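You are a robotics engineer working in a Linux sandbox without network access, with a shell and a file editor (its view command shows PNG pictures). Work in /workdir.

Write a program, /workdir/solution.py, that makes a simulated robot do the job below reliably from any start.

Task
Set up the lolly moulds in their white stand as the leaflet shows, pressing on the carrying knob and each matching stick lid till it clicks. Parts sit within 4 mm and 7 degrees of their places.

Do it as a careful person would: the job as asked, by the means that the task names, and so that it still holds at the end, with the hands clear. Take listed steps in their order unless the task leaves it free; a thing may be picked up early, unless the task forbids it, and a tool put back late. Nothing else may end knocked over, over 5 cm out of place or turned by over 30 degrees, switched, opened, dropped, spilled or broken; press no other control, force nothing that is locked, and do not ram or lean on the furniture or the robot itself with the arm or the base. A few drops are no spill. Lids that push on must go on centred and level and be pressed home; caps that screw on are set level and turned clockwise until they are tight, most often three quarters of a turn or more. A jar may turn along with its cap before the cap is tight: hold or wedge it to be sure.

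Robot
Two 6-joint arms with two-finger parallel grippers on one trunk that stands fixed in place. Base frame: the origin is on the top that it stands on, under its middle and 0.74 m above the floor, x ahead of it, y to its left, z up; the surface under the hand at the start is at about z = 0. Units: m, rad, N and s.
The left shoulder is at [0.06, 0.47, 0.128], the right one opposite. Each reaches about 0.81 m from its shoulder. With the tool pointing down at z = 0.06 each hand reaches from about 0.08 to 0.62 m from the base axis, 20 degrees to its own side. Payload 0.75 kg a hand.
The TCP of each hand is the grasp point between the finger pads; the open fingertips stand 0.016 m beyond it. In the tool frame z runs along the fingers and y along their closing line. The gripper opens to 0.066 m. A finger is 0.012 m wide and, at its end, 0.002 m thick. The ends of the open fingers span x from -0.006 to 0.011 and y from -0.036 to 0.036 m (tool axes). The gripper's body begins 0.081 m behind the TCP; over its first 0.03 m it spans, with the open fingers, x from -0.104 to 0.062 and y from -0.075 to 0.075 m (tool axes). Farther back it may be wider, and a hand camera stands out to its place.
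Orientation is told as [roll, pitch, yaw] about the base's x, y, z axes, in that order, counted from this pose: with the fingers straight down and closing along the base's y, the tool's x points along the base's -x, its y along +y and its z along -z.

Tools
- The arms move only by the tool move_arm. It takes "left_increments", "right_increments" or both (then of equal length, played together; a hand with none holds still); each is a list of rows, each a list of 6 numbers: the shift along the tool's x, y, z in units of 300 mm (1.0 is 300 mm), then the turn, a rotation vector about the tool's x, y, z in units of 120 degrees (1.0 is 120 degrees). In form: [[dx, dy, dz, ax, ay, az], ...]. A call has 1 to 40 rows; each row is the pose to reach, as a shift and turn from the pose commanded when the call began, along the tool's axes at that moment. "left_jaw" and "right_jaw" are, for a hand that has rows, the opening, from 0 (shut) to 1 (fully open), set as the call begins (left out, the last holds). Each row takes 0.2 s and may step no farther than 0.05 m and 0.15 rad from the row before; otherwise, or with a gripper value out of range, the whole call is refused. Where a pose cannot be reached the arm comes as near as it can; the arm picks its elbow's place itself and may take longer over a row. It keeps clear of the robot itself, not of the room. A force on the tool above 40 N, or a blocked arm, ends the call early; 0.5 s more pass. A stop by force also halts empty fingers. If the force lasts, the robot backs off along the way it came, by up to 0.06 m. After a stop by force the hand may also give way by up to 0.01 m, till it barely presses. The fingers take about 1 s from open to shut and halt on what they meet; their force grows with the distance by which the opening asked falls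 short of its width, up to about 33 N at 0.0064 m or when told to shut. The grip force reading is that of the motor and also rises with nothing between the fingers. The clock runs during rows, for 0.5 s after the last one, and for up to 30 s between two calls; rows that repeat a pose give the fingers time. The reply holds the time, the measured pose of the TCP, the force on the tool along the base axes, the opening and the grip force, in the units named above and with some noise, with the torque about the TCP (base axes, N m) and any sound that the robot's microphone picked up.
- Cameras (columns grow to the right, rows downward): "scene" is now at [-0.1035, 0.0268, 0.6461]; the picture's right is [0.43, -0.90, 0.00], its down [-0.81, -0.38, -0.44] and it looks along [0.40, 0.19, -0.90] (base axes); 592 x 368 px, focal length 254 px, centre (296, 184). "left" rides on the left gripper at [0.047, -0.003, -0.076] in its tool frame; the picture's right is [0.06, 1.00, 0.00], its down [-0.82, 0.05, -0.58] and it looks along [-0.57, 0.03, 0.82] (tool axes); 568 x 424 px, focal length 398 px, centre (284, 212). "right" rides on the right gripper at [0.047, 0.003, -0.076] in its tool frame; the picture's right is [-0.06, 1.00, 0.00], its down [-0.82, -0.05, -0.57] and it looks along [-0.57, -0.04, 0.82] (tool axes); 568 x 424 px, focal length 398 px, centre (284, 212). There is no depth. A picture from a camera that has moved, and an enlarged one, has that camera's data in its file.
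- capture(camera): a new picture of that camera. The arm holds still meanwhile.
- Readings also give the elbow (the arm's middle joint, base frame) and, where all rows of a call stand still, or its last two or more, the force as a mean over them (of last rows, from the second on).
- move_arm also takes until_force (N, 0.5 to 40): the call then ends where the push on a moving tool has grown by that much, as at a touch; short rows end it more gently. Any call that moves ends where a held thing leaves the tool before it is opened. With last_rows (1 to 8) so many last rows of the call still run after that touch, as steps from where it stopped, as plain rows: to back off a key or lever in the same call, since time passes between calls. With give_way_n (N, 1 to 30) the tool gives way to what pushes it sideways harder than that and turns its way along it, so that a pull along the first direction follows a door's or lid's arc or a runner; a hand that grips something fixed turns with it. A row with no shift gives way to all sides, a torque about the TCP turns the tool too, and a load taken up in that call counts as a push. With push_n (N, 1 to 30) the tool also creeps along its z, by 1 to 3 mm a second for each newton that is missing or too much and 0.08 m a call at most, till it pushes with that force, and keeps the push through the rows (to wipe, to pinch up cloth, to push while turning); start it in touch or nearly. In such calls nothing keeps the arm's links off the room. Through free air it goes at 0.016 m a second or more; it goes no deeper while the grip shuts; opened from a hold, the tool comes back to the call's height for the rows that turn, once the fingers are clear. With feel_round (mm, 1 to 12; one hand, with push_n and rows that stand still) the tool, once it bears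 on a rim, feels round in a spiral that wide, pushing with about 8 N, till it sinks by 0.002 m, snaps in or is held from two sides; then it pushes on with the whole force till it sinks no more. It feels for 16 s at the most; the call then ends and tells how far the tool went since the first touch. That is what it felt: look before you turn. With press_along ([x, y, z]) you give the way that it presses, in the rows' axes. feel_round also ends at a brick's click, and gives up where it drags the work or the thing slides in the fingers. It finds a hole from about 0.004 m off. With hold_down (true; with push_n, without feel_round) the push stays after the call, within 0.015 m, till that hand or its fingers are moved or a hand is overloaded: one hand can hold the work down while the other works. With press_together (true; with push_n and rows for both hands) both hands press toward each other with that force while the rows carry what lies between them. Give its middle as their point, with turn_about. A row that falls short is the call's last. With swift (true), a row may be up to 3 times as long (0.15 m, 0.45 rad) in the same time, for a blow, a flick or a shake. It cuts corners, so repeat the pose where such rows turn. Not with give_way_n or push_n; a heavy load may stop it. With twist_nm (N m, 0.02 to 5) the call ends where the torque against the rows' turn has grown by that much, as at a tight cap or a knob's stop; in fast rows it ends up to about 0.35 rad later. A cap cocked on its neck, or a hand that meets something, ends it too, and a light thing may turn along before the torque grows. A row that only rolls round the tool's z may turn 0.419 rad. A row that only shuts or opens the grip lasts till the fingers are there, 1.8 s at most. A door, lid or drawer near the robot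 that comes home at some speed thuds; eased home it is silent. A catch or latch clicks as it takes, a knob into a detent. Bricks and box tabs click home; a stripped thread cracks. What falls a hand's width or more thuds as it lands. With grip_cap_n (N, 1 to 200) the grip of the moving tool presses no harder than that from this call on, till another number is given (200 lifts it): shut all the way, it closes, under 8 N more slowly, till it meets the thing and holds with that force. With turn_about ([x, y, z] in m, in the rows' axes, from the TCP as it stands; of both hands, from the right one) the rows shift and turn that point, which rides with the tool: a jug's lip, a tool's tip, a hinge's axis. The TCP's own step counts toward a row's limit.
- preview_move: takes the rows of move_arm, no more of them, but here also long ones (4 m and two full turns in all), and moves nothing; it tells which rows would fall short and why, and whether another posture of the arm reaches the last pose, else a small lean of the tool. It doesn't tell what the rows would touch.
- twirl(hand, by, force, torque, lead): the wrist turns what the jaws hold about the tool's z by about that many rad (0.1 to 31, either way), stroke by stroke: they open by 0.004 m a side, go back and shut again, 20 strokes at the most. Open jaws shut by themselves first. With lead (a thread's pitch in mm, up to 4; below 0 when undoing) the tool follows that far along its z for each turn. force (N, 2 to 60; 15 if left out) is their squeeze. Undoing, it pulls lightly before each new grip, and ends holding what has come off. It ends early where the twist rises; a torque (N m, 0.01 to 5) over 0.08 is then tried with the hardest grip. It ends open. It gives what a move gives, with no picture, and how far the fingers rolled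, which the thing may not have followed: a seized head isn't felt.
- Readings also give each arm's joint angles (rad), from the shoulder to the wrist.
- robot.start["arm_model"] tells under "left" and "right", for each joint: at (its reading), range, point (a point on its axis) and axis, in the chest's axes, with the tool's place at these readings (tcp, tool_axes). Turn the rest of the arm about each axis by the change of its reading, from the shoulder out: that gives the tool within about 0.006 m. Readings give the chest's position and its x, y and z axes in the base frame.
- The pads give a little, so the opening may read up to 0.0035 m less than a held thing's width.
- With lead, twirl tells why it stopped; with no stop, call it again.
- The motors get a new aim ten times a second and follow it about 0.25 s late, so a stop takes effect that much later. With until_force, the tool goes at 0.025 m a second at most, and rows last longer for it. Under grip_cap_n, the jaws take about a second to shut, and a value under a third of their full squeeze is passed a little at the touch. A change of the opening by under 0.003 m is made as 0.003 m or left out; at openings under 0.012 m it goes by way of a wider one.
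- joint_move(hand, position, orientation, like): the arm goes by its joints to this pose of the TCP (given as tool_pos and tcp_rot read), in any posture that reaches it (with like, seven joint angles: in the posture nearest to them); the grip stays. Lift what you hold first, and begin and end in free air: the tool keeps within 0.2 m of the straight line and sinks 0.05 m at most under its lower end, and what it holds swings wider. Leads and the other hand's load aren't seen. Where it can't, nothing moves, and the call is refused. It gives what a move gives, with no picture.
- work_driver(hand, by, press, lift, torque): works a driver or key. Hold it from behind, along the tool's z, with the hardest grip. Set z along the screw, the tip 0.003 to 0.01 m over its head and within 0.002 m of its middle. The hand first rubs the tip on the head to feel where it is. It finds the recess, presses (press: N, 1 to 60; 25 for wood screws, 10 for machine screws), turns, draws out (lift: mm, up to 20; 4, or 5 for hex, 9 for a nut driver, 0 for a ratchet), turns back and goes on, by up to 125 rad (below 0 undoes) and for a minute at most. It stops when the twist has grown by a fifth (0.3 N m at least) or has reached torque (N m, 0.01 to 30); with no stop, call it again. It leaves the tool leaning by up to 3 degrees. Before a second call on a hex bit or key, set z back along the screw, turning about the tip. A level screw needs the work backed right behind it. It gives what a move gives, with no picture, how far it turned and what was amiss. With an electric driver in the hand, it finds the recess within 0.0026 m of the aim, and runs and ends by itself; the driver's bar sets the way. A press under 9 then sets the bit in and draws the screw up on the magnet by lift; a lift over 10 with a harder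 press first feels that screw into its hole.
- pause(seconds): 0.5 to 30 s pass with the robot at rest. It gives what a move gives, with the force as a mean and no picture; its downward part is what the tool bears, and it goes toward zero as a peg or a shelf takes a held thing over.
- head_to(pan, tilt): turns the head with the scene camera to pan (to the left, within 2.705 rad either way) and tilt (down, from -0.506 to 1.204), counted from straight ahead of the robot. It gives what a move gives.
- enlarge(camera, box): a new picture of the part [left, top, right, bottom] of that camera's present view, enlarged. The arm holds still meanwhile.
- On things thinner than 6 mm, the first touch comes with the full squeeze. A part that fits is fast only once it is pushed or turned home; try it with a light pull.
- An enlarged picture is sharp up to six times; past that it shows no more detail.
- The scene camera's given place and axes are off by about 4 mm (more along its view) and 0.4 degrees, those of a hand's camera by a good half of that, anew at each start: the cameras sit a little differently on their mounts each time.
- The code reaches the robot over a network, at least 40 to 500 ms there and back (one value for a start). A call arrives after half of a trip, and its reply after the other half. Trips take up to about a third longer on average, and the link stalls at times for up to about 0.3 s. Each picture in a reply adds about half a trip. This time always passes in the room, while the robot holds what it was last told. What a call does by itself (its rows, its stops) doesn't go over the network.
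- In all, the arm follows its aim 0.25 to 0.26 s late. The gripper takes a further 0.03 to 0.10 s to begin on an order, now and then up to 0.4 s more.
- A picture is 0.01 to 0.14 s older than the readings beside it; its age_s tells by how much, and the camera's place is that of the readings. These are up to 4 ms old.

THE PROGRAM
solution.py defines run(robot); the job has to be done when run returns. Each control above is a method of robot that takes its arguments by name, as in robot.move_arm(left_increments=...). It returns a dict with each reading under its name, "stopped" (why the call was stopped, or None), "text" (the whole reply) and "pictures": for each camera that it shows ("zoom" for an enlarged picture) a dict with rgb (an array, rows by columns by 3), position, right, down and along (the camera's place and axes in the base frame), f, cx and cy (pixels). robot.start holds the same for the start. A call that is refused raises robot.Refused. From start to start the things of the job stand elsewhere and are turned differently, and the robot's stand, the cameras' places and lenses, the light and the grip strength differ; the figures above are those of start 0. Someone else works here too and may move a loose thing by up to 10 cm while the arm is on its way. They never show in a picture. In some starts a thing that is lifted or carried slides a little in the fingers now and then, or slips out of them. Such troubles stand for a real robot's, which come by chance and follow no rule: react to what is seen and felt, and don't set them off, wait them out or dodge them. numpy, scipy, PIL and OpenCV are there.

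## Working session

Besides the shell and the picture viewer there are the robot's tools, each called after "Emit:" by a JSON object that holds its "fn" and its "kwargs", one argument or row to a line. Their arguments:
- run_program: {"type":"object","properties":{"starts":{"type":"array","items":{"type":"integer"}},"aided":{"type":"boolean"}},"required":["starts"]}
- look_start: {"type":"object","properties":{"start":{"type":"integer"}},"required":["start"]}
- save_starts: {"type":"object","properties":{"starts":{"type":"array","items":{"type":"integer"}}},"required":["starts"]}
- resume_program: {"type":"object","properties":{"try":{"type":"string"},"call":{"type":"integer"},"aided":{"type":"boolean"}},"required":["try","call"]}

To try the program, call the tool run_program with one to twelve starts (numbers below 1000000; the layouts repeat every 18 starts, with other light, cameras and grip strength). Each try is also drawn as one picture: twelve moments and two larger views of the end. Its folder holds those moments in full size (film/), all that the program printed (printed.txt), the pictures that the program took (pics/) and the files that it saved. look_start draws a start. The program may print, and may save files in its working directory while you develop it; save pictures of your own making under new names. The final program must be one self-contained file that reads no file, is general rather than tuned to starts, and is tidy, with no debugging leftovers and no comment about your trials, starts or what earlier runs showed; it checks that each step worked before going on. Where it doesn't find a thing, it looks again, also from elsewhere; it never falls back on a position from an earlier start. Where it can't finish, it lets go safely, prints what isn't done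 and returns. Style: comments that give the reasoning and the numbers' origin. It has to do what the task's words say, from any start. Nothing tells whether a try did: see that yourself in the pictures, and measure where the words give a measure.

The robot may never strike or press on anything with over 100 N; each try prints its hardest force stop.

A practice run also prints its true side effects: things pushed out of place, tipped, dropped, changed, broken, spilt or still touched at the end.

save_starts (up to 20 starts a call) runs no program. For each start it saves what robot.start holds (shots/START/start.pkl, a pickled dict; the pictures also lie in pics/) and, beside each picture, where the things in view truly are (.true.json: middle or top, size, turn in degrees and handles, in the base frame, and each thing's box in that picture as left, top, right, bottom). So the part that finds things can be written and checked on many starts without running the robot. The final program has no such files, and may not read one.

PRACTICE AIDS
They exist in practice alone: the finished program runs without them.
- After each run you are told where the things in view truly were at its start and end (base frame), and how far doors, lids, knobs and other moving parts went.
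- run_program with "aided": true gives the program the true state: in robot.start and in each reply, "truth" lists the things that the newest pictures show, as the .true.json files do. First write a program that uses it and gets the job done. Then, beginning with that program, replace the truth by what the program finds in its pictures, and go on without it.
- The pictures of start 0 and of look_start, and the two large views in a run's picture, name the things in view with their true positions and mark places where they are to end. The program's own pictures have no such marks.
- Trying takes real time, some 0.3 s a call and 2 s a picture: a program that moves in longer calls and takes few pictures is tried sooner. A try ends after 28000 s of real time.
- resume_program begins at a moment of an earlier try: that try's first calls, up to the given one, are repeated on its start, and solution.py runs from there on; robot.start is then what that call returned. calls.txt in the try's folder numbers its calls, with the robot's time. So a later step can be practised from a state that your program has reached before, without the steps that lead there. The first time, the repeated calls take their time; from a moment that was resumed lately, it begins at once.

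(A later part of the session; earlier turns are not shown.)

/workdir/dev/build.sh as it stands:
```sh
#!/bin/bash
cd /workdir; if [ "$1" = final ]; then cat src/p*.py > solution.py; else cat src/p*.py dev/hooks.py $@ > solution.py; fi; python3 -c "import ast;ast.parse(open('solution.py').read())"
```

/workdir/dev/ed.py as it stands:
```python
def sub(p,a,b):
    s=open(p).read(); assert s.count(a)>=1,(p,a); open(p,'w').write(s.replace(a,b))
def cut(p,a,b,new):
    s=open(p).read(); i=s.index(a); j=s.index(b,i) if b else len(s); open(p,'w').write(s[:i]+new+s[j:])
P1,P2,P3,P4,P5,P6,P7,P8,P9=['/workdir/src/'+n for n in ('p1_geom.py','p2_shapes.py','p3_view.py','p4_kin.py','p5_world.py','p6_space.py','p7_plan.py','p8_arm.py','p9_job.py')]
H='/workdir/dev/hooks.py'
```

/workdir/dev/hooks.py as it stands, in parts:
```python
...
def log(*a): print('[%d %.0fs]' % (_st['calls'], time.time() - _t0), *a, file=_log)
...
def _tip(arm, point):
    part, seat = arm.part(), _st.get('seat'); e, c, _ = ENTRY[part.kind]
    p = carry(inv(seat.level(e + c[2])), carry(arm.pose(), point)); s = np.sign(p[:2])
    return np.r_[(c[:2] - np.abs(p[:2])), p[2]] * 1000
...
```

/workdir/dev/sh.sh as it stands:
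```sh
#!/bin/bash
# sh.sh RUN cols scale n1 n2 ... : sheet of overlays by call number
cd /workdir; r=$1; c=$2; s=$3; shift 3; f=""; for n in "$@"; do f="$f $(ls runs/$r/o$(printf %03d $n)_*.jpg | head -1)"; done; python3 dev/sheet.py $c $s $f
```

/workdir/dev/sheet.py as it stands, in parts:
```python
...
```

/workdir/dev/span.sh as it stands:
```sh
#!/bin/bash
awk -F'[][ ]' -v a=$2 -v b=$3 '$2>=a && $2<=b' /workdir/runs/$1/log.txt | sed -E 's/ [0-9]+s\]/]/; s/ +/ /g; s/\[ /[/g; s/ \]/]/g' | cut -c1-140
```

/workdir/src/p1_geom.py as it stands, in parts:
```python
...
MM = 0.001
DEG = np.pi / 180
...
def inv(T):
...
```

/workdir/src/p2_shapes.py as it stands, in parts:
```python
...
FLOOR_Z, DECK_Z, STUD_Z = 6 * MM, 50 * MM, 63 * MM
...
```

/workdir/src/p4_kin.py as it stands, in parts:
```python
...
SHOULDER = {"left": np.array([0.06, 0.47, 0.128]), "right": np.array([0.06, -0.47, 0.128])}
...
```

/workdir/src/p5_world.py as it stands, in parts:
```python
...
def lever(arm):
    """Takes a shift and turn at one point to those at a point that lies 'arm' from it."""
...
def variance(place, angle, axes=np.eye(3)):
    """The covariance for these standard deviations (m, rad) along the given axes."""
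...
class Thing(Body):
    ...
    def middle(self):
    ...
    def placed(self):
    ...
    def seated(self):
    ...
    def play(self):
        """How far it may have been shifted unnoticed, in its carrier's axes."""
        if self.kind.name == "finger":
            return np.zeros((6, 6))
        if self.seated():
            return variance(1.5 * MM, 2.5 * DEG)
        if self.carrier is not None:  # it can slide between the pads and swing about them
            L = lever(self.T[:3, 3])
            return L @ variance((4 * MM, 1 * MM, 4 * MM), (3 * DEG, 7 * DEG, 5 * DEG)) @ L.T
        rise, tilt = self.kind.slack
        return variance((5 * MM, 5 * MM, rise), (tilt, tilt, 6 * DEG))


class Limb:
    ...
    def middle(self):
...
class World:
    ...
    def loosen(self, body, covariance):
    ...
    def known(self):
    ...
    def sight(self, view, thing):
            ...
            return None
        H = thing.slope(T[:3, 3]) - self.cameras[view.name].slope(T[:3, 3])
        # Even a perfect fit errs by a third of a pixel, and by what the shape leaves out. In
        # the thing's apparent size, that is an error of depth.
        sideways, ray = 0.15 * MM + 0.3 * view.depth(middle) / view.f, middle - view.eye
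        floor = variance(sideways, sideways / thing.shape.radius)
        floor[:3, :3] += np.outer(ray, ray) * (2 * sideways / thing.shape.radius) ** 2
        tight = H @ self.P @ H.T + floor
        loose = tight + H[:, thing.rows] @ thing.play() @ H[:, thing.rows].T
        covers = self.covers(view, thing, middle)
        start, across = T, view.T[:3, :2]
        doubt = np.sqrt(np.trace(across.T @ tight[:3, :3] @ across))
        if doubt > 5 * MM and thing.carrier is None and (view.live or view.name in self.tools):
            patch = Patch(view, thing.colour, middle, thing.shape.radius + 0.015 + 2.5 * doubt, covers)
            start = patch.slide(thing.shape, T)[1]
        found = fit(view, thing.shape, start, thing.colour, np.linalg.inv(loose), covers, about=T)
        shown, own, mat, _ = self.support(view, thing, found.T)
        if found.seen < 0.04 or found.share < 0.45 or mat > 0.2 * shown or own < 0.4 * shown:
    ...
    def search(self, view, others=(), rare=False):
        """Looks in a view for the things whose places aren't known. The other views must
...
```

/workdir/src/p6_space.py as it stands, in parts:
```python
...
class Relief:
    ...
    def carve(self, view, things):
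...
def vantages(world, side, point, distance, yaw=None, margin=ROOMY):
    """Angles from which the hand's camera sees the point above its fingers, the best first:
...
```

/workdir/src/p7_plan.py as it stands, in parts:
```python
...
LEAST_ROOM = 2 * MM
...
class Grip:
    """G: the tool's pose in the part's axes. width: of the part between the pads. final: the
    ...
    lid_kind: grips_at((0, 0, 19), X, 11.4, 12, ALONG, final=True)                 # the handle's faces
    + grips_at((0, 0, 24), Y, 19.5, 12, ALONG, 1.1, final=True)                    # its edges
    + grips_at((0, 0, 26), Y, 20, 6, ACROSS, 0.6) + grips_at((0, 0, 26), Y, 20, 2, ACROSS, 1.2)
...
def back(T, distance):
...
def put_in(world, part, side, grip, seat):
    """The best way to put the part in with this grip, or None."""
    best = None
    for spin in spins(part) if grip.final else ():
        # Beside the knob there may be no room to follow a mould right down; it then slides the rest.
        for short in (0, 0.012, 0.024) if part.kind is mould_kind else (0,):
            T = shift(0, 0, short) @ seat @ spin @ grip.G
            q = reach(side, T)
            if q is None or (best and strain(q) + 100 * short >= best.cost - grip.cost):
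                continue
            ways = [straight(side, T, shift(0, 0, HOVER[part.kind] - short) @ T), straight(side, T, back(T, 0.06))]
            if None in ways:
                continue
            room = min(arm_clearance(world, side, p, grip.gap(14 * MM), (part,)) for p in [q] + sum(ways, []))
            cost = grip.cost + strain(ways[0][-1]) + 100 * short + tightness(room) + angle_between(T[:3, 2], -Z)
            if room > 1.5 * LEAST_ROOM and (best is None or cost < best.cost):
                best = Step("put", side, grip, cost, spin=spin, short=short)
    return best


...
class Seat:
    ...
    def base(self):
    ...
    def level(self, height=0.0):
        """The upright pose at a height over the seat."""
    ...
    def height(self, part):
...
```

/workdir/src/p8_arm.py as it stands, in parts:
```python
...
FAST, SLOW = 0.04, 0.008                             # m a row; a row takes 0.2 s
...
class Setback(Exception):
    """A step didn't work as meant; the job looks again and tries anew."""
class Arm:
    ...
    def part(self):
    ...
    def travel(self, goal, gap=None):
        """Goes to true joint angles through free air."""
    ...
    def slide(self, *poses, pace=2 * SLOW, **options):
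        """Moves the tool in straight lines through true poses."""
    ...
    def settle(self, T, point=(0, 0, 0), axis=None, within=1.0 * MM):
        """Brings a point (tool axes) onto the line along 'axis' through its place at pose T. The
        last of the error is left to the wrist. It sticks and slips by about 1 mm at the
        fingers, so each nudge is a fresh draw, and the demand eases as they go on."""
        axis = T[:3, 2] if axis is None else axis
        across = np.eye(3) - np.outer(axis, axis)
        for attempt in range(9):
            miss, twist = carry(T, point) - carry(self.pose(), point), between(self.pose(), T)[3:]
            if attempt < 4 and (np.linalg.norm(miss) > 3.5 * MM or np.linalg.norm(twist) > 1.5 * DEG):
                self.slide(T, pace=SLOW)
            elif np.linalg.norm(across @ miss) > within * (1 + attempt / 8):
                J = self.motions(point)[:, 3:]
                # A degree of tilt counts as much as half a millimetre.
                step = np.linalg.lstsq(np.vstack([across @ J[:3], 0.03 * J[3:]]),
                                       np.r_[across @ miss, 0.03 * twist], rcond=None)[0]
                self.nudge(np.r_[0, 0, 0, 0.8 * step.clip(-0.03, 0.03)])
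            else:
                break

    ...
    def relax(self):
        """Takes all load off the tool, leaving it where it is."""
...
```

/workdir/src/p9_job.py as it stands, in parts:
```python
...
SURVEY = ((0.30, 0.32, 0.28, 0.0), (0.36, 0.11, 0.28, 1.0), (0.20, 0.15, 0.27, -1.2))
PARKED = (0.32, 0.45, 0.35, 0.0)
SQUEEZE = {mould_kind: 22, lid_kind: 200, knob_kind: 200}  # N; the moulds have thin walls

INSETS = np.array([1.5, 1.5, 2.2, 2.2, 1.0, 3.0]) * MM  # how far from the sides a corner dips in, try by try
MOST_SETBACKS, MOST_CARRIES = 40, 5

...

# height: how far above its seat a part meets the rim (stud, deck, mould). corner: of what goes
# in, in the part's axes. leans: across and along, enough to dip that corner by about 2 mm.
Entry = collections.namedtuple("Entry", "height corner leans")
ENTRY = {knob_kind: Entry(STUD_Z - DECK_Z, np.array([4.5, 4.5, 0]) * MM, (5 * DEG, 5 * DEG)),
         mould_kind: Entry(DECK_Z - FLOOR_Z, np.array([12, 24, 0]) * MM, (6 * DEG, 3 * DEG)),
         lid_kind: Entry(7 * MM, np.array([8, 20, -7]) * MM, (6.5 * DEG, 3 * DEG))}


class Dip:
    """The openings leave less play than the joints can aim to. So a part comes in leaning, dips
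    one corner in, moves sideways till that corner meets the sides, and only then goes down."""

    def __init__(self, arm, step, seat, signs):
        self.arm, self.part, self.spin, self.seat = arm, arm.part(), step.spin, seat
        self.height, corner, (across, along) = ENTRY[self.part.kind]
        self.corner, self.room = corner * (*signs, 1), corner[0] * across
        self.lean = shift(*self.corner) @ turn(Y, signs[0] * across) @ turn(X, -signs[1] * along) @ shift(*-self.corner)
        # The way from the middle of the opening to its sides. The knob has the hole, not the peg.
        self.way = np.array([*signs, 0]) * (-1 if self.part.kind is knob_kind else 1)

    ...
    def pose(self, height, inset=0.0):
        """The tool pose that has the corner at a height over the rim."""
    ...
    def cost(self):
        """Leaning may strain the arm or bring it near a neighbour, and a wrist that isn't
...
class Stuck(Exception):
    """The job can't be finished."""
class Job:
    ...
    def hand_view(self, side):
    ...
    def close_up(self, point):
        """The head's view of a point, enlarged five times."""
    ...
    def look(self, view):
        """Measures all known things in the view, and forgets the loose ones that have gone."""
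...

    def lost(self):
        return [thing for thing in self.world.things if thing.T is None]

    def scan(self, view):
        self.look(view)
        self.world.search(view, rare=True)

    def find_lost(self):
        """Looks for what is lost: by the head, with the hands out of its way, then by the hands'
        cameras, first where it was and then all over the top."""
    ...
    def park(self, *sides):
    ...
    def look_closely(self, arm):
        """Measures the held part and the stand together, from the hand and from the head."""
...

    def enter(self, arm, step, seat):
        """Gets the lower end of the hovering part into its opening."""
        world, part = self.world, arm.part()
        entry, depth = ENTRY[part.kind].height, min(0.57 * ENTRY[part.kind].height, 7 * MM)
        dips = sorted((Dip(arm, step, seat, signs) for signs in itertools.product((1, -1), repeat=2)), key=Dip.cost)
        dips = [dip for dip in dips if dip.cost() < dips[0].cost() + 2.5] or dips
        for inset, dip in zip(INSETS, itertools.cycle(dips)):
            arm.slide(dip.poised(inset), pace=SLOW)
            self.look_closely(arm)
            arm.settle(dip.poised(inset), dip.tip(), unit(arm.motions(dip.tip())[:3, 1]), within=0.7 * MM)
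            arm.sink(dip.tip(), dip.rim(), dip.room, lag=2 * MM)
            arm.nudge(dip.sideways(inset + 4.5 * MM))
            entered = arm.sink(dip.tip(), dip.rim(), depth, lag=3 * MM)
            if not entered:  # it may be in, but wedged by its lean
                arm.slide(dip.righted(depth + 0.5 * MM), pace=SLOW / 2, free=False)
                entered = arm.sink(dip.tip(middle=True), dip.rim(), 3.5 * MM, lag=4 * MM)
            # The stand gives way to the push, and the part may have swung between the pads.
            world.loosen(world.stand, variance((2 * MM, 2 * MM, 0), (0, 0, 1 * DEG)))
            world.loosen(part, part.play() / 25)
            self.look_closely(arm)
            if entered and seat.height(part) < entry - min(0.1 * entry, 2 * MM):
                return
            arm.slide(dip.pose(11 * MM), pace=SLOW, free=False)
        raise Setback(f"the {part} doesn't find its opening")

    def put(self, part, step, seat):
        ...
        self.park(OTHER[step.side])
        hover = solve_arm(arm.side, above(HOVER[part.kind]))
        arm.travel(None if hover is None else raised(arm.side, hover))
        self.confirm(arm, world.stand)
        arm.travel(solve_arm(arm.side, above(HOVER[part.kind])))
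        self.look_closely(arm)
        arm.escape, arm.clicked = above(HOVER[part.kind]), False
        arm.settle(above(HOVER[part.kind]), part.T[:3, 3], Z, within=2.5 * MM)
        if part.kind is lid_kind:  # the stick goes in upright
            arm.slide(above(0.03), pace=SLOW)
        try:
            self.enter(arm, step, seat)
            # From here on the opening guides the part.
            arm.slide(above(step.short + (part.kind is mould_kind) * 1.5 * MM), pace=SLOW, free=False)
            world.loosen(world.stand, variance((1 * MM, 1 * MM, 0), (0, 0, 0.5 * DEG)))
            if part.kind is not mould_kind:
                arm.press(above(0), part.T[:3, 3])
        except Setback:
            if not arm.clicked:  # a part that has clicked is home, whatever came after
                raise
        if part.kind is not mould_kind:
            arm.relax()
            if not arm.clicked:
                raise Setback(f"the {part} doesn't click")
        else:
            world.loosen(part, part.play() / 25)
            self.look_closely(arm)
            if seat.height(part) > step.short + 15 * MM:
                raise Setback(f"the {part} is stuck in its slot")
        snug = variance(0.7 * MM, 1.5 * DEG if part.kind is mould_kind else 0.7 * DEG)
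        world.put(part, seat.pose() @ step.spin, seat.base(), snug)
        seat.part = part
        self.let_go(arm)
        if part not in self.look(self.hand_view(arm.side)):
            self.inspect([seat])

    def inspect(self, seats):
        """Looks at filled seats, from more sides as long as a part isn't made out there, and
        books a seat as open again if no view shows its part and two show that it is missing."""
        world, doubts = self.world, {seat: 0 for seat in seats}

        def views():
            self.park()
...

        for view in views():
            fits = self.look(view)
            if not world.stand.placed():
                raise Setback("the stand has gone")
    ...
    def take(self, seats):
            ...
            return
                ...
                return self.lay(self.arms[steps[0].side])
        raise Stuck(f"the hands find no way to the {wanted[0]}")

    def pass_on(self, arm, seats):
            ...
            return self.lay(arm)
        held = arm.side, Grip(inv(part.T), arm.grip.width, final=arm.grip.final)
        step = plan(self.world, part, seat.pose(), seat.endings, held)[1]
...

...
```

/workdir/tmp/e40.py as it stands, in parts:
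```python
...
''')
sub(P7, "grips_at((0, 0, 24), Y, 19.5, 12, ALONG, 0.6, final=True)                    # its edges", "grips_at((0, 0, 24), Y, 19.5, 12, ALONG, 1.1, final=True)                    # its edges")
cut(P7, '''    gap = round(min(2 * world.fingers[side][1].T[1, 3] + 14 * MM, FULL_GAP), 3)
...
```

```bash
cd /workdir && dev/span.sh 019_start22 585 595 | grep -v "mv " | cut -c1-200; dev/sh.sh 019_start22 3 0.75 599 616 642 600 617 643
```

```text
[586] jaws r 0 -> 18.3
[587] jaws l 0.035 -> 34.8
[589] look right 8 S teal lid: 1.00 [0.1 -0.1 -0.1][-0. 0.2 0.5]
[590] look left 1 teal lid: 0.98 [0.1 -0.1 -0.3][0.4 -0.2 0.3]
[590] teal lid puR(z22 w20 a45 c0.9) [269. 3. 244.]
[593] look right 9 S teal lid: 1.00 [0. 0. -0.1][-0.1 0.2 0.1]
[595] look right 8 S teal lid: 0.95 [-0.2 -0. -0.6][-0.2 -0.3 0.3]
```

View /workdir/tmp/a.png

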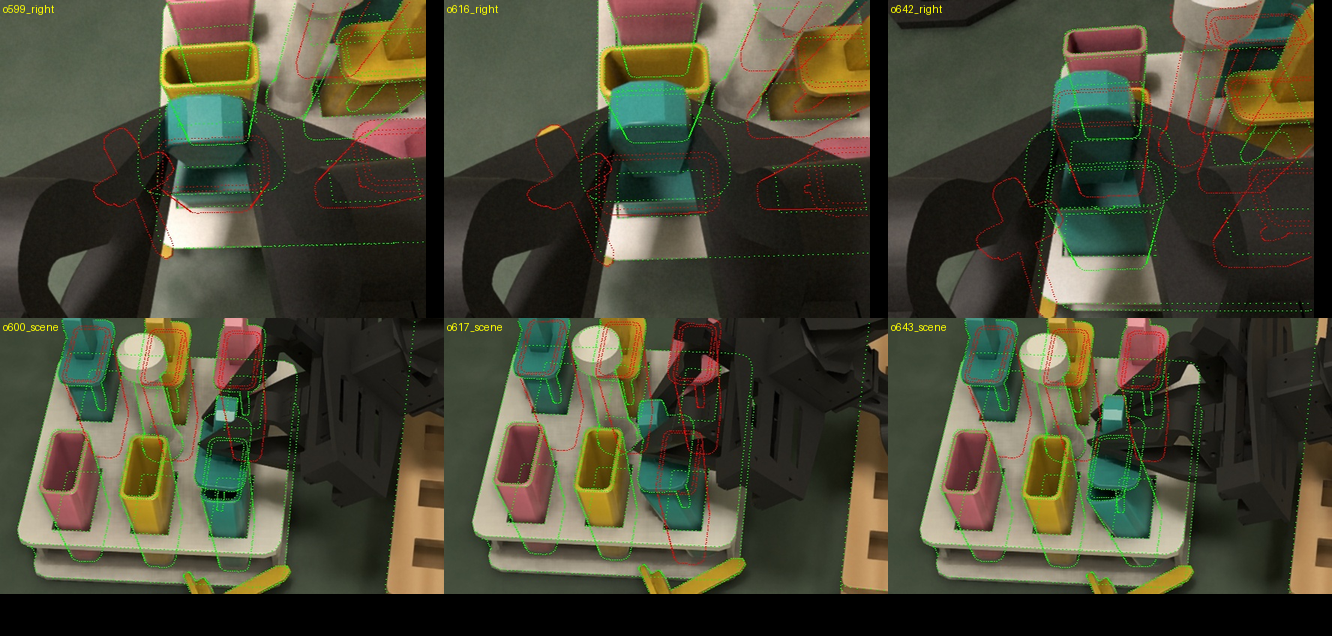

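```bash
cd /workdir && cat > dev/dips.py <<'EOF'
import sys,re
kind=sys.argv[1]
for run in sys.argv[2:]:
    cur=None;line=''
    for l in open(f'/workdir/runs/{run}/log.txt'):
        m=re.match(r'\[(\d+) \d+s\] +(.*)',l)
        if not m: continue
        n,t=m.groups(); t=re.sub(r' +',' ',t).replace('[ ','[').replace(' ]',']')
        if re.match(r'(teal|pink|yellow|white) \w+ pu',t): w=t.split(); cur=(w[1]==kind) and f'{w[2][2]} {w[3]} {w[4]}'
        if not cur: continue
        v=re.findall(r'\[[^\]]*\]',t)
        if t.startswith('DIP'): print(line) if line else 0; line=f'{run[-2:]}:{n} {cur} D{t[4]} {v[0]}>{v[1]}'
        elif t.startswith('SINK'): line+=f' S{t[5]} {v[0]}>{v[1]}'
        elif t.startswith('RIGHT'): line+=f' R{t[6]} z{v[1].split()[-1][:-1]}'
        elif t.startswith('ENTERED'): line+=' IN'
    print(line)
EOF
python3 dev/dips.py lid 018_start7 018_start9 019_start18 019_start22 019_start24
```

```text
t7:401 L w11 a1 DT [1.6 1.4 6.5]>[1.4 2.8 -1.5] ST [-2.4 -2.4 -4.1]>[-2.4 -2.4 -4.1] IN
t7:466 L w11 a0 DT [0.9 0.9 6.5]>[0.9 1.5 -2.9] ST [-5.4 -4.7 -3.4]>[-5.4 -4.7 -4.5] IN
t7:522 L w11 a1 DT [0.9 1.3 5.9]>[0.8 1.1 -1.1] SF [-3.7 -3.4 -2.5]>[-5.9 -3.7 -3.] RT z-4. IN
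t7:600 L w11 a1 DT [2.2 2.3 5.]>[2.6 0.7 -2.3] ST [-1.4 -5.2 -2.2]>[-2.1 -4.5 -4.1] IN
t7:673 L w11 a1 DT [1.8 1.8 3.4]>[1.2 0.6 -3.1] ST [-2.5 -3.8 -4.6]>[-2.5 -3.8 -4.6] IN
t7:725 L w11 a0 DT [1.8 0.4 5.6]>[0.5 2.6 -2.9] ST [-4. -2.8 -3.]>[-5.2 -4.2 -4.3] IN
t9:467 R w11 a15 DT [2.1 2. 5.6]>[3.5 2.2 -0.9] SF [1.9 -3.3 -2.1]>[1.4 -3.4 -3.5] RT z-3.7 IN
t9:529 R w11 a0 DT [1.8 1.6 4.8]>[1.8 1. -1.7] ST [-3.6 -5. -4.3]>[-3.6 -5. -4.3] IN
t9:587 L w20 a15 DF [1.3 0.1 8.1]>[3.3 1.1 3.] SF [3.2 -2. 1.2]>[3.8 -2.8 1.5] RF z0.3
t9:605 L w20 a15 DF [2.4 1.8 6.]>[0.8 2.1 0.5] SF [-2. -1. 0.]>[-4.4 -1.1 -0.8] RF z-1.3
t9:630 L w20 a15 DF [2.3 1.9 8.7]>[4. 0.7 0.8] SF [4. -1.9 0.6]>[4.2 -2.7 0.6] RF z0.3
t9:651 L w20 a15 DF [3. 2.1 7.2]>[3. 1.9 0.9] SF [-4.9 -2.4 -1.4]>[-4.5 -2. -1.6] RF z-0.9
t9:674 L w20 a15 DT [0.6 0.9 7.4]>[1.3 0. -1.6] SF [1.5 -2.3 -1.9]>[1.9 -3.6 -1.8] RF z-0.8
t9:695 L w20 a15 DT [3. 3.7 5.2]>[3.2 2.6 -1.3] ST [-3.1 -2.1 -3.2]>[-3.6 -2.5 -5.4] IN
t9:759 L w11 a0 DF [0.8 2.4 6.4]>[1.9 1.2 0.] SF [-2.4 -1.9 -1.5]>[-3. -2. -1.9] RF z-1.3
t9:781 L w11 a0 DT [2.1 1.9 4.6]>[2.2 -0.1 -3.4] ST [-2.7 -4.4 -2.3]>[-4.1 -5. -5.4] IN
t9:846 L w11 a0 DF [4.4 1.6 11.]>[3.2 2.4 1.5] SF [-1.3 -0.7 1.2]>[-2.2 -0.6 0.5] RT z-5.5 IN
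t9:910 L w11 a1 DT [0.7 2.1 6.]>[0.7 3.6 -1.1] SF [-2.1 1. -1.5]>[-3.3 0.6 -1.4] RF z-0.3
t9:932 L w11 a1 DT [0.6 1.4 5.4]>[2.2 1.1 -2.5] SF [-0. 0.1 -2.4]>[-1.5 -0.9 -2.2] RF z-1.
t9:952 L w11 a1 DT [2.6 2. 5.7]>[3.1 3.8 -1.2] ST [1.3 0.2 -1.3]>[2. 1.6 -5.8] IN
18:394 L w11 a0 DT [1.1 1.8 4.5]>[2.2 0.4 -1.6] ST [-1.2 -5.5 -3.3]>[-2.9 -5.3 -4.1] IN
18:456 L w11 a1 DT [0.8 0.5 6.]>[2. 2. -3.] ST [1.2 -2.7 -3.]>[0.3 -2. -4.2] IN
18:511 L w11 a1 DT [1.5 1.5 5.2]>[0.5 2.1 -1.2] ST [-5.3 -4.3 -2.8]>[-5. -2.8 -4.6] IN
18:569 L w11 a1 DT [1.9 2.1 4.5]>[3.2 -1.1 -1.9] SF [-0.6 -7.6 -2.4]>[-0.4 -7.9 -3.] RF z-2.4
18:591 L w11 a1 DF [0.6 1.1 6.4]>[2.5 1.9 0.4] SF [-0.2 -0. 0.6]>[0.5 1.4 -0.7] RF z0.9
18:613 L w11 a1 DF [1.4 2.4 5.6]>[0.8 1.5 -0.5] SF [-6.4 -2.8 -0.5]>[-7.3 -3.4 -1.] RF z-0.3
18:632 L w11 a1 DT [2.1 2.1 5.9]>[3.8 4.5 -1.8] ST [0.5 1.5 -3.8]>[0.2 1.5 -4.1] IN
18:696 L w11 a1 DF [1.9 1.2 5.]>[2.2 -0. 0.1] SF [-1.1 -2.2 -0.4]>[-3.2 -0.5 -2.8] RF z-2.2
18:720 L w11 a1 DT [0.6 2.4 6.4]>[-0. 2.4 -1.4] ST [-4.4 -3.9 -2.7]>[-5. -3.9 -5.3] IN
18:806 L w11 a2 DT [1.5 1.8 5.5]>[1.5 2. -1.] SF [-3.9 -2.2 -2.]>[-5.7 -2.1 -2.6] RT z-4.5 IN
22:410 L w11 a1 DT [1.8 1.8 5.6]>[1.6 2.7 -1.3] SF [-3.8 -2.3 -2.2]>[-4.1 -2.6 -2.5] RT z-4.7 IN
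22:474 L w11 a1 DT [1.5 0.9 5.8]>[0.3 1.8 -1.4] ST [-5.5 -2.3 -4.7]>[-5.5 -2.3 -4.7] IN
22:542 L w11 a0 DT [1. 0.9 6.]>[0.9 2.1 -0.9] SF [-4.1 -3.7 -1.8]>[-5.2 -3.8 -2.2] RT z-3.6 IN
22:607 R w20 a45 DF [2.6 1.9 11.]>[2.7 2.2 2.8] SF [2.4 -1.3 2.7]>[3.6 -1.3 2.] RF z1.7
22:629 R w20 a45 DF [1.1 1.3 5.]>[2.5 3.4 -0.5] SF [1.7 0.8 -0.4]>[2.3 1.1 -0.6] RF z0.6
22:706 L w11 a15 DT [2.2 0.8 4.5]>[3.3 0.5 -2.] ST [-0.4 -3.4 -3.8]>[-0.4 -3.7 -4.] IN
22:786 L w11 a15 DT [1.5 1.9 5.4]>[0.6 1.2 -1.] ST [-6.2 -4.3 -4.]>[-6.2 -4.3 -4.] IN
22:844 L w11 a0 DF [0.9 1.5 5.]>[1.4 2.1 0.6] SF [-3.1 -1.7 0.5]>[-3.8 0.5 -0.5] RF z0.6
22:863 L w11 a0 DT [0.1 1.7 7.1]>[0.7 3.1 -1.2] SF [-1.7 2.7 -1.]>[-2.6 2.6 -1.1] RF z-1.3
22:886 L w11 a0 DT [2.6 2.4 5.8]>[1.6 1.7 -1.] SF [-2.8 -1.7 -2.8]>[-1.1 -1.6 -3.7] RT z-3.7 IN
24:409 L w20 a15 DT [1.3 1.2 5.3]>[1. 1.5 -1.] ST [-4.3 -3.6 -3.5]>[-4.9 -4.4 -4.2] IN
24:468 L w11 a1 DT [2. 0.5 5.5]>[2.6 2.1 -1.3] ST [-1.1 -2.8 -3.5]>[-1.4 -3.7 -5.1] IN
24:507 R w11 a15 DT [1.5 1.3 5.2]>[1.3 -0.7 -2.3] ST [-4. -5.6 -3.7]>[-4. -4. -4.5] IN
24:570 L w11 a31 DT [1.8 1.5 3.7]>[2.7 0.7 -3.5] ST [-1.9 -2.2 -4.4]>[-1.9 -2.2 -4.4] IN
24:627 L w11 a0 DF [1.6 1. 6.8]>[1.8 0.8 1.1] SF [-1. -0.8 0.9]>[-0.2 -0.8 0.4] RF z-1.
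24:646 L w11 a0 DT [0.6 1.4 8.1]>[1.5 2.2 -2.4] ST [-3.5 -2.7 -2.6]>[-3.9 -3. -4.3] IN
24:707 L w11 a2 DT [2.3 0.8 6.1]>[2.9 0.5 -1.2] SF [-0.1 -3.7 -2.4]>[0.4 -3.5 -2.7] RT z-5.6 IN
```

```bash
cd /workdir && cat > tmp/e42.py <<'EOF'
import sys; sys.path[:0]=['dev']
from ed import *
sub(P5, '''        loose = tight + H[:, thing.rows] @ thing.play() @ H[:, thing.rows].T
''', '''        # Only its own hand's camera sees a held part well enough to say alone that it has slid.
        afar = isinstance(thing.carrier, Tool) and thing.carrier.side != view.name
        loose = tight + H[:, thing.rows] @ thing.play() @ H[:, thing.rows].T * (not afar)
''')
sub(P5, '''        if self.seated():
            return variance(1.5 * MM, 2.5 * DEG)
''', '''        if self.seated() and self.kind is mould_kind:  # it can tip about the deck
            L = lever((FLOOR_Z - DECK_Z) * Z)
            return L @ variance(0.7 * MM, (4 * DEG, 5 * DEG, 1.5 * DEG)) @ L.T
        if self.seated():
            return variance(1 * MM, 2 * DEG)
''')
cut(P9, 'INSETS = ', 'MOST_SETBACKS', '')
cut(P9, '# height: how far above', 'class Dip:', '''# height: how far above its seat a part meets the rim (stud, deck, mould). corner: of what goes
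# in, in the part's axes. leans: across and along, enough to dip that corner by about 2 mm.
# inset: how far from the sides it dips in; more for a lid, which hides its mould from the hand.
Entry = collections.namedtuple("Entry", "height corner leans inset")
ENTRY = {knob_kind: Entry(STUD_Z - DECK_Z, np.array([4.5, 4.5, 0]) * MM, (5 * DEG, 5 * DEG), 1.5 * MM),
         mould_kind: Entry(DECK_Z - FLOOR_Z, np.array([12, 24, 0]) * MM, (6 * DEG, 3 * DEG), 1.8 * MM),
         lid_kind: Entry(7 * MM, np.array([8, 20, -7]) * MM, (6.5 * DEG, 3 * DEG), 2.7 * MM)}


''')
sub(P9, "self.height, corner, (across, along) = ENTRY[self.part.kind]", "self.height, corner, (across, along), _ = ENTRY[self.part.kind]")
sub(P9, '''        dips = [dip for dip in dips if dip.cost() < dips[0].cost() + 2.5] or dips
        for inset, dip in zip(INSETS, itertools.cycle(dips)):
''', '''        # If the aim is off to one side, the opposite corner has the best chance next.
        dips[1:] = sorted((dip for dip in dips[1:] if dip.cost() < dips[0].cost() + 3), key=lambda dip: dip.way @ dips[0].way)
        for inset, dip in zip(ENTRY[part.kind].inset * np.array([1, 1, 1.3, 1.3, 0.7]), itertools.cycle(dips)):
''')
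sub(P9, '''            # The stand gives way to the push, and the part may have swung between the pads.
            world.loosen(world.stand, variance((2 * MM, 2 * MM, 0), (0, 0, 1 * DEG)))
            world.loosen(part, part.play() / 25)
            self.look_closely(arm)
            if entered and seat.height(part) < entry - min(0.1 * entry, 2 * MM):
                return
            arm.slide(dip.pose(11 * MM), pace=SLOW, free=False)
''', '''            self.unsettle(part, seat)
            self.look_closely(arm)
            if entered and seat.height(part) < entry - min(0.1 * entry, 2 * MM):
                return
            # Lifted clear and upright, it lets a mould that it has tipped drop back.
            arm.slide(dip.pose(6 * MM), seat.level(entry + 20 * MM) @ step.spin @ inv(part.T), pace=SLOW, free=False)
            self.unsettle(part, seat)
            self.look_closely(arm)
''')
sub(P9, '''    def enter(self, arm, step, seat):''', '''    def unsettle(self, part, seat):
        """After a push the stand may have slid, a mould tipped and the part swung between the pads."""
        world = self.world
        world.loosen(world.stand, variance((2 * MM, 2 * MM, 0), (0, 0, 1 * DEG)))
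        world.loosen(part, part.play() / 25)
        if seat.below:
            world.loosen(seat.base(), seat.base().play() / 4)

    def enter(self, arm, step, seat):''')
sub(P9, '''            world.loosen(world.stand, variance((1 * MM, 1 * MM, 0), (0, 0, 0.5 * DEG)))
            if part.kind''', '''            if part.kind''')
sub(P9, '''        if part.kind is not mould_kind:
            arm.relax()
            if not arm.clicked:
                raise Setback(f"the {part} doesn't click")
        else:
            world.loosen(part, part.play() / 25)
''', '''        self.unsettle(part, seat)
        if part.kind is not mould_kind:
            arm.relax()
            if not arm.clicked:
                raise Setback(f"the {part} doesn't click")
        else:
''')
sub(P9, '''        snug = variance(0.7 * MM, 1.5 * DEG if part.kind is mould_kind else 0.7 * DEG)
        world.put(part, seat.pose() @ step.spin, seat.base(), snug)
''', '''        world.put(part, seat.pose() @ step.spin, seat.base(), variance(0.5 * MM, 0.7 * DEG))
        world.loosen(part, part.play() / 16)
''')
sub(P7, '''            if room > 1.5 * LEAST_ROOM and''', '''            cost += 3 * (part.kind is lid_kind and abs(grip.G[1, 1]) > 0.7)  # held by its edges, a lid swings aside
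            if room > 1.5 * LEAST_ROOM and''')
sub(P7, "ALONG, 1.1, final=True)                    # its edges", "ALONG, 0.6, final=True)                    # its edges")
sub(P9, "Grip(inv(part.T), arm.grip.width, final=arm.grip.final)", "Grip(inv(part.T), arm.grip.width, arm.grip.cost, arm.grip.final)")
sub(P8, '''            if attempt < 4 and (np''', '''            if attempt > 1 and np.linalg.norm(miss) > 8 * MM:  # twice what friction explains
                raise Setback(f"something is in the way of the {self.side} hand")
            if attempt < 4 and (np''')
sub(P9, '''        self.world.search(view, rare=True)
''', '''        self.world.search(view, rare=True)
        if not self.lost():
            self.world.relief.carve(view, self.world.known())
''')
sub(P9, '''        raise Stuck(f"the hands find no way to the {wanted[0]}")
''', '''        # What is in the way may be no more than ground that hasn't been seen well.
        for view in self.views_of(wanted[0].middle(), 0.3):
            self.scan(view)
        seats[0].searches += 1
        raise (Setback if seats[0].searches < 3 else Stuck)(f"the hands find no way to the {wanted[0]}")
''')
cut(P9, '''        world, doubts = self.world, {seat: 0 for seat in seats}

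        def views():''', '''            fits = self.look(view)
            if not world.stand.placed():''', '''        world, doubts = self.world, {seat: 0 for seat in seats}
        for view in self.views_of(np.mean([seat.part.middle() for seat in seats], axis=0), 0.24):
''')
sub(P9, '''    def lost(self):''', '''    def views_of(self, point, distance):
        """Views of a point, one after another: the head's, then the hands' from several sides."""
        self.park()
        yield self.close_up(point)
        for side in sorted(self.arms, key=lambda side: np.linalg.norm(point - SHOULDER[side])):
            for yaw in (0, 1.5, -1.5):
                q = next(vantages(self.world, side, point, distance, yaw), None)
                if q is not None:
                    self.arms[side].travel(q)
                    yield self.hand_view(side)
            self.park(side)

    def lost(self):''')
sub(H, "e, c, _ = ENTRY[part.kind]", "e, c = ENTRY[part.kind][:2]")
EOF
python3 tmp/e42.py && dev/build.sh && grep -n "def find_lost" -A20 src/p9_job.py
```

```text
168:    def find_lost(self):
169-        """Looks for what is lost: by the head, with the hands out of its way, then by the hands'
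170-        cameras, first where it was and then all over the top."""
171-        self.scan(self.panorama())
172-        if self.lost():
173-            self.park()
174-            self.scan(self.panorama())
175-        for thing in self.lost():
176-            place = np.r_[thing.former[:2, 3], 0] if thing.former is not None else np.array([0.3, 0, 0])
177-            for side in sorted(self.arms, key=lambda side: np.linalg.norm(place - SHOULDER[side])):
178-                near = [next(vantages(self.world, side, place, 0.33, yaw), None) for yaw in (0, 1.5, -1.5)]
179-                for q in near + [aloft(side, *spot) for spot in SURVEY]:
180-                    if thing.T is None and q is not None:
181-                        self.arms[side].travel(q)
182-                        self.scan(self.hand_view(side))
183-                self.park(side)
184-
185-    def park(self, *sides):
186-        for side in sides or self.arms:
187-            goal = aloft(side, *PARKED)
188-            if np.abs(self.arms[side].q - goal).max() > 0.15:
```

```bash
cd /workdir && cat > tmp/e43.py <<'EOF'
import sys; sys.path[:0]=['dev']
from ed import *
sub(P9, '''        if not self.lost():
            self.world.relief.carve''', '''        self.world.relief.carve''')
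cut(P9, '''        for thing in self.lost():
            place =''', '    def park(', '''        for thing in self.lost():
            places = [] if thing.former is None else [thing.former[:3, 3] * (1, 1, 0)]
            views = (view for place in places + SEARCHED for view in self.views_of(place, 0.33))
            while thing.T is None and (view := next(views, None)):
                self.scan(view)

''')
sub(P9, 'PARKED = (0.32, 0.45, 0.35, 0.0)\n', 'PARKED = (0.32, 0.45, 0.35, 0.0)\nSEARCHED = [np.array([0.3, y, 0]) for y in (0.3, 0, -0.3)]  # from these the hands see the whole top\n')
EOF
python3 tmp/e43.py && dev/build.sh
```

```text
(no output)
```

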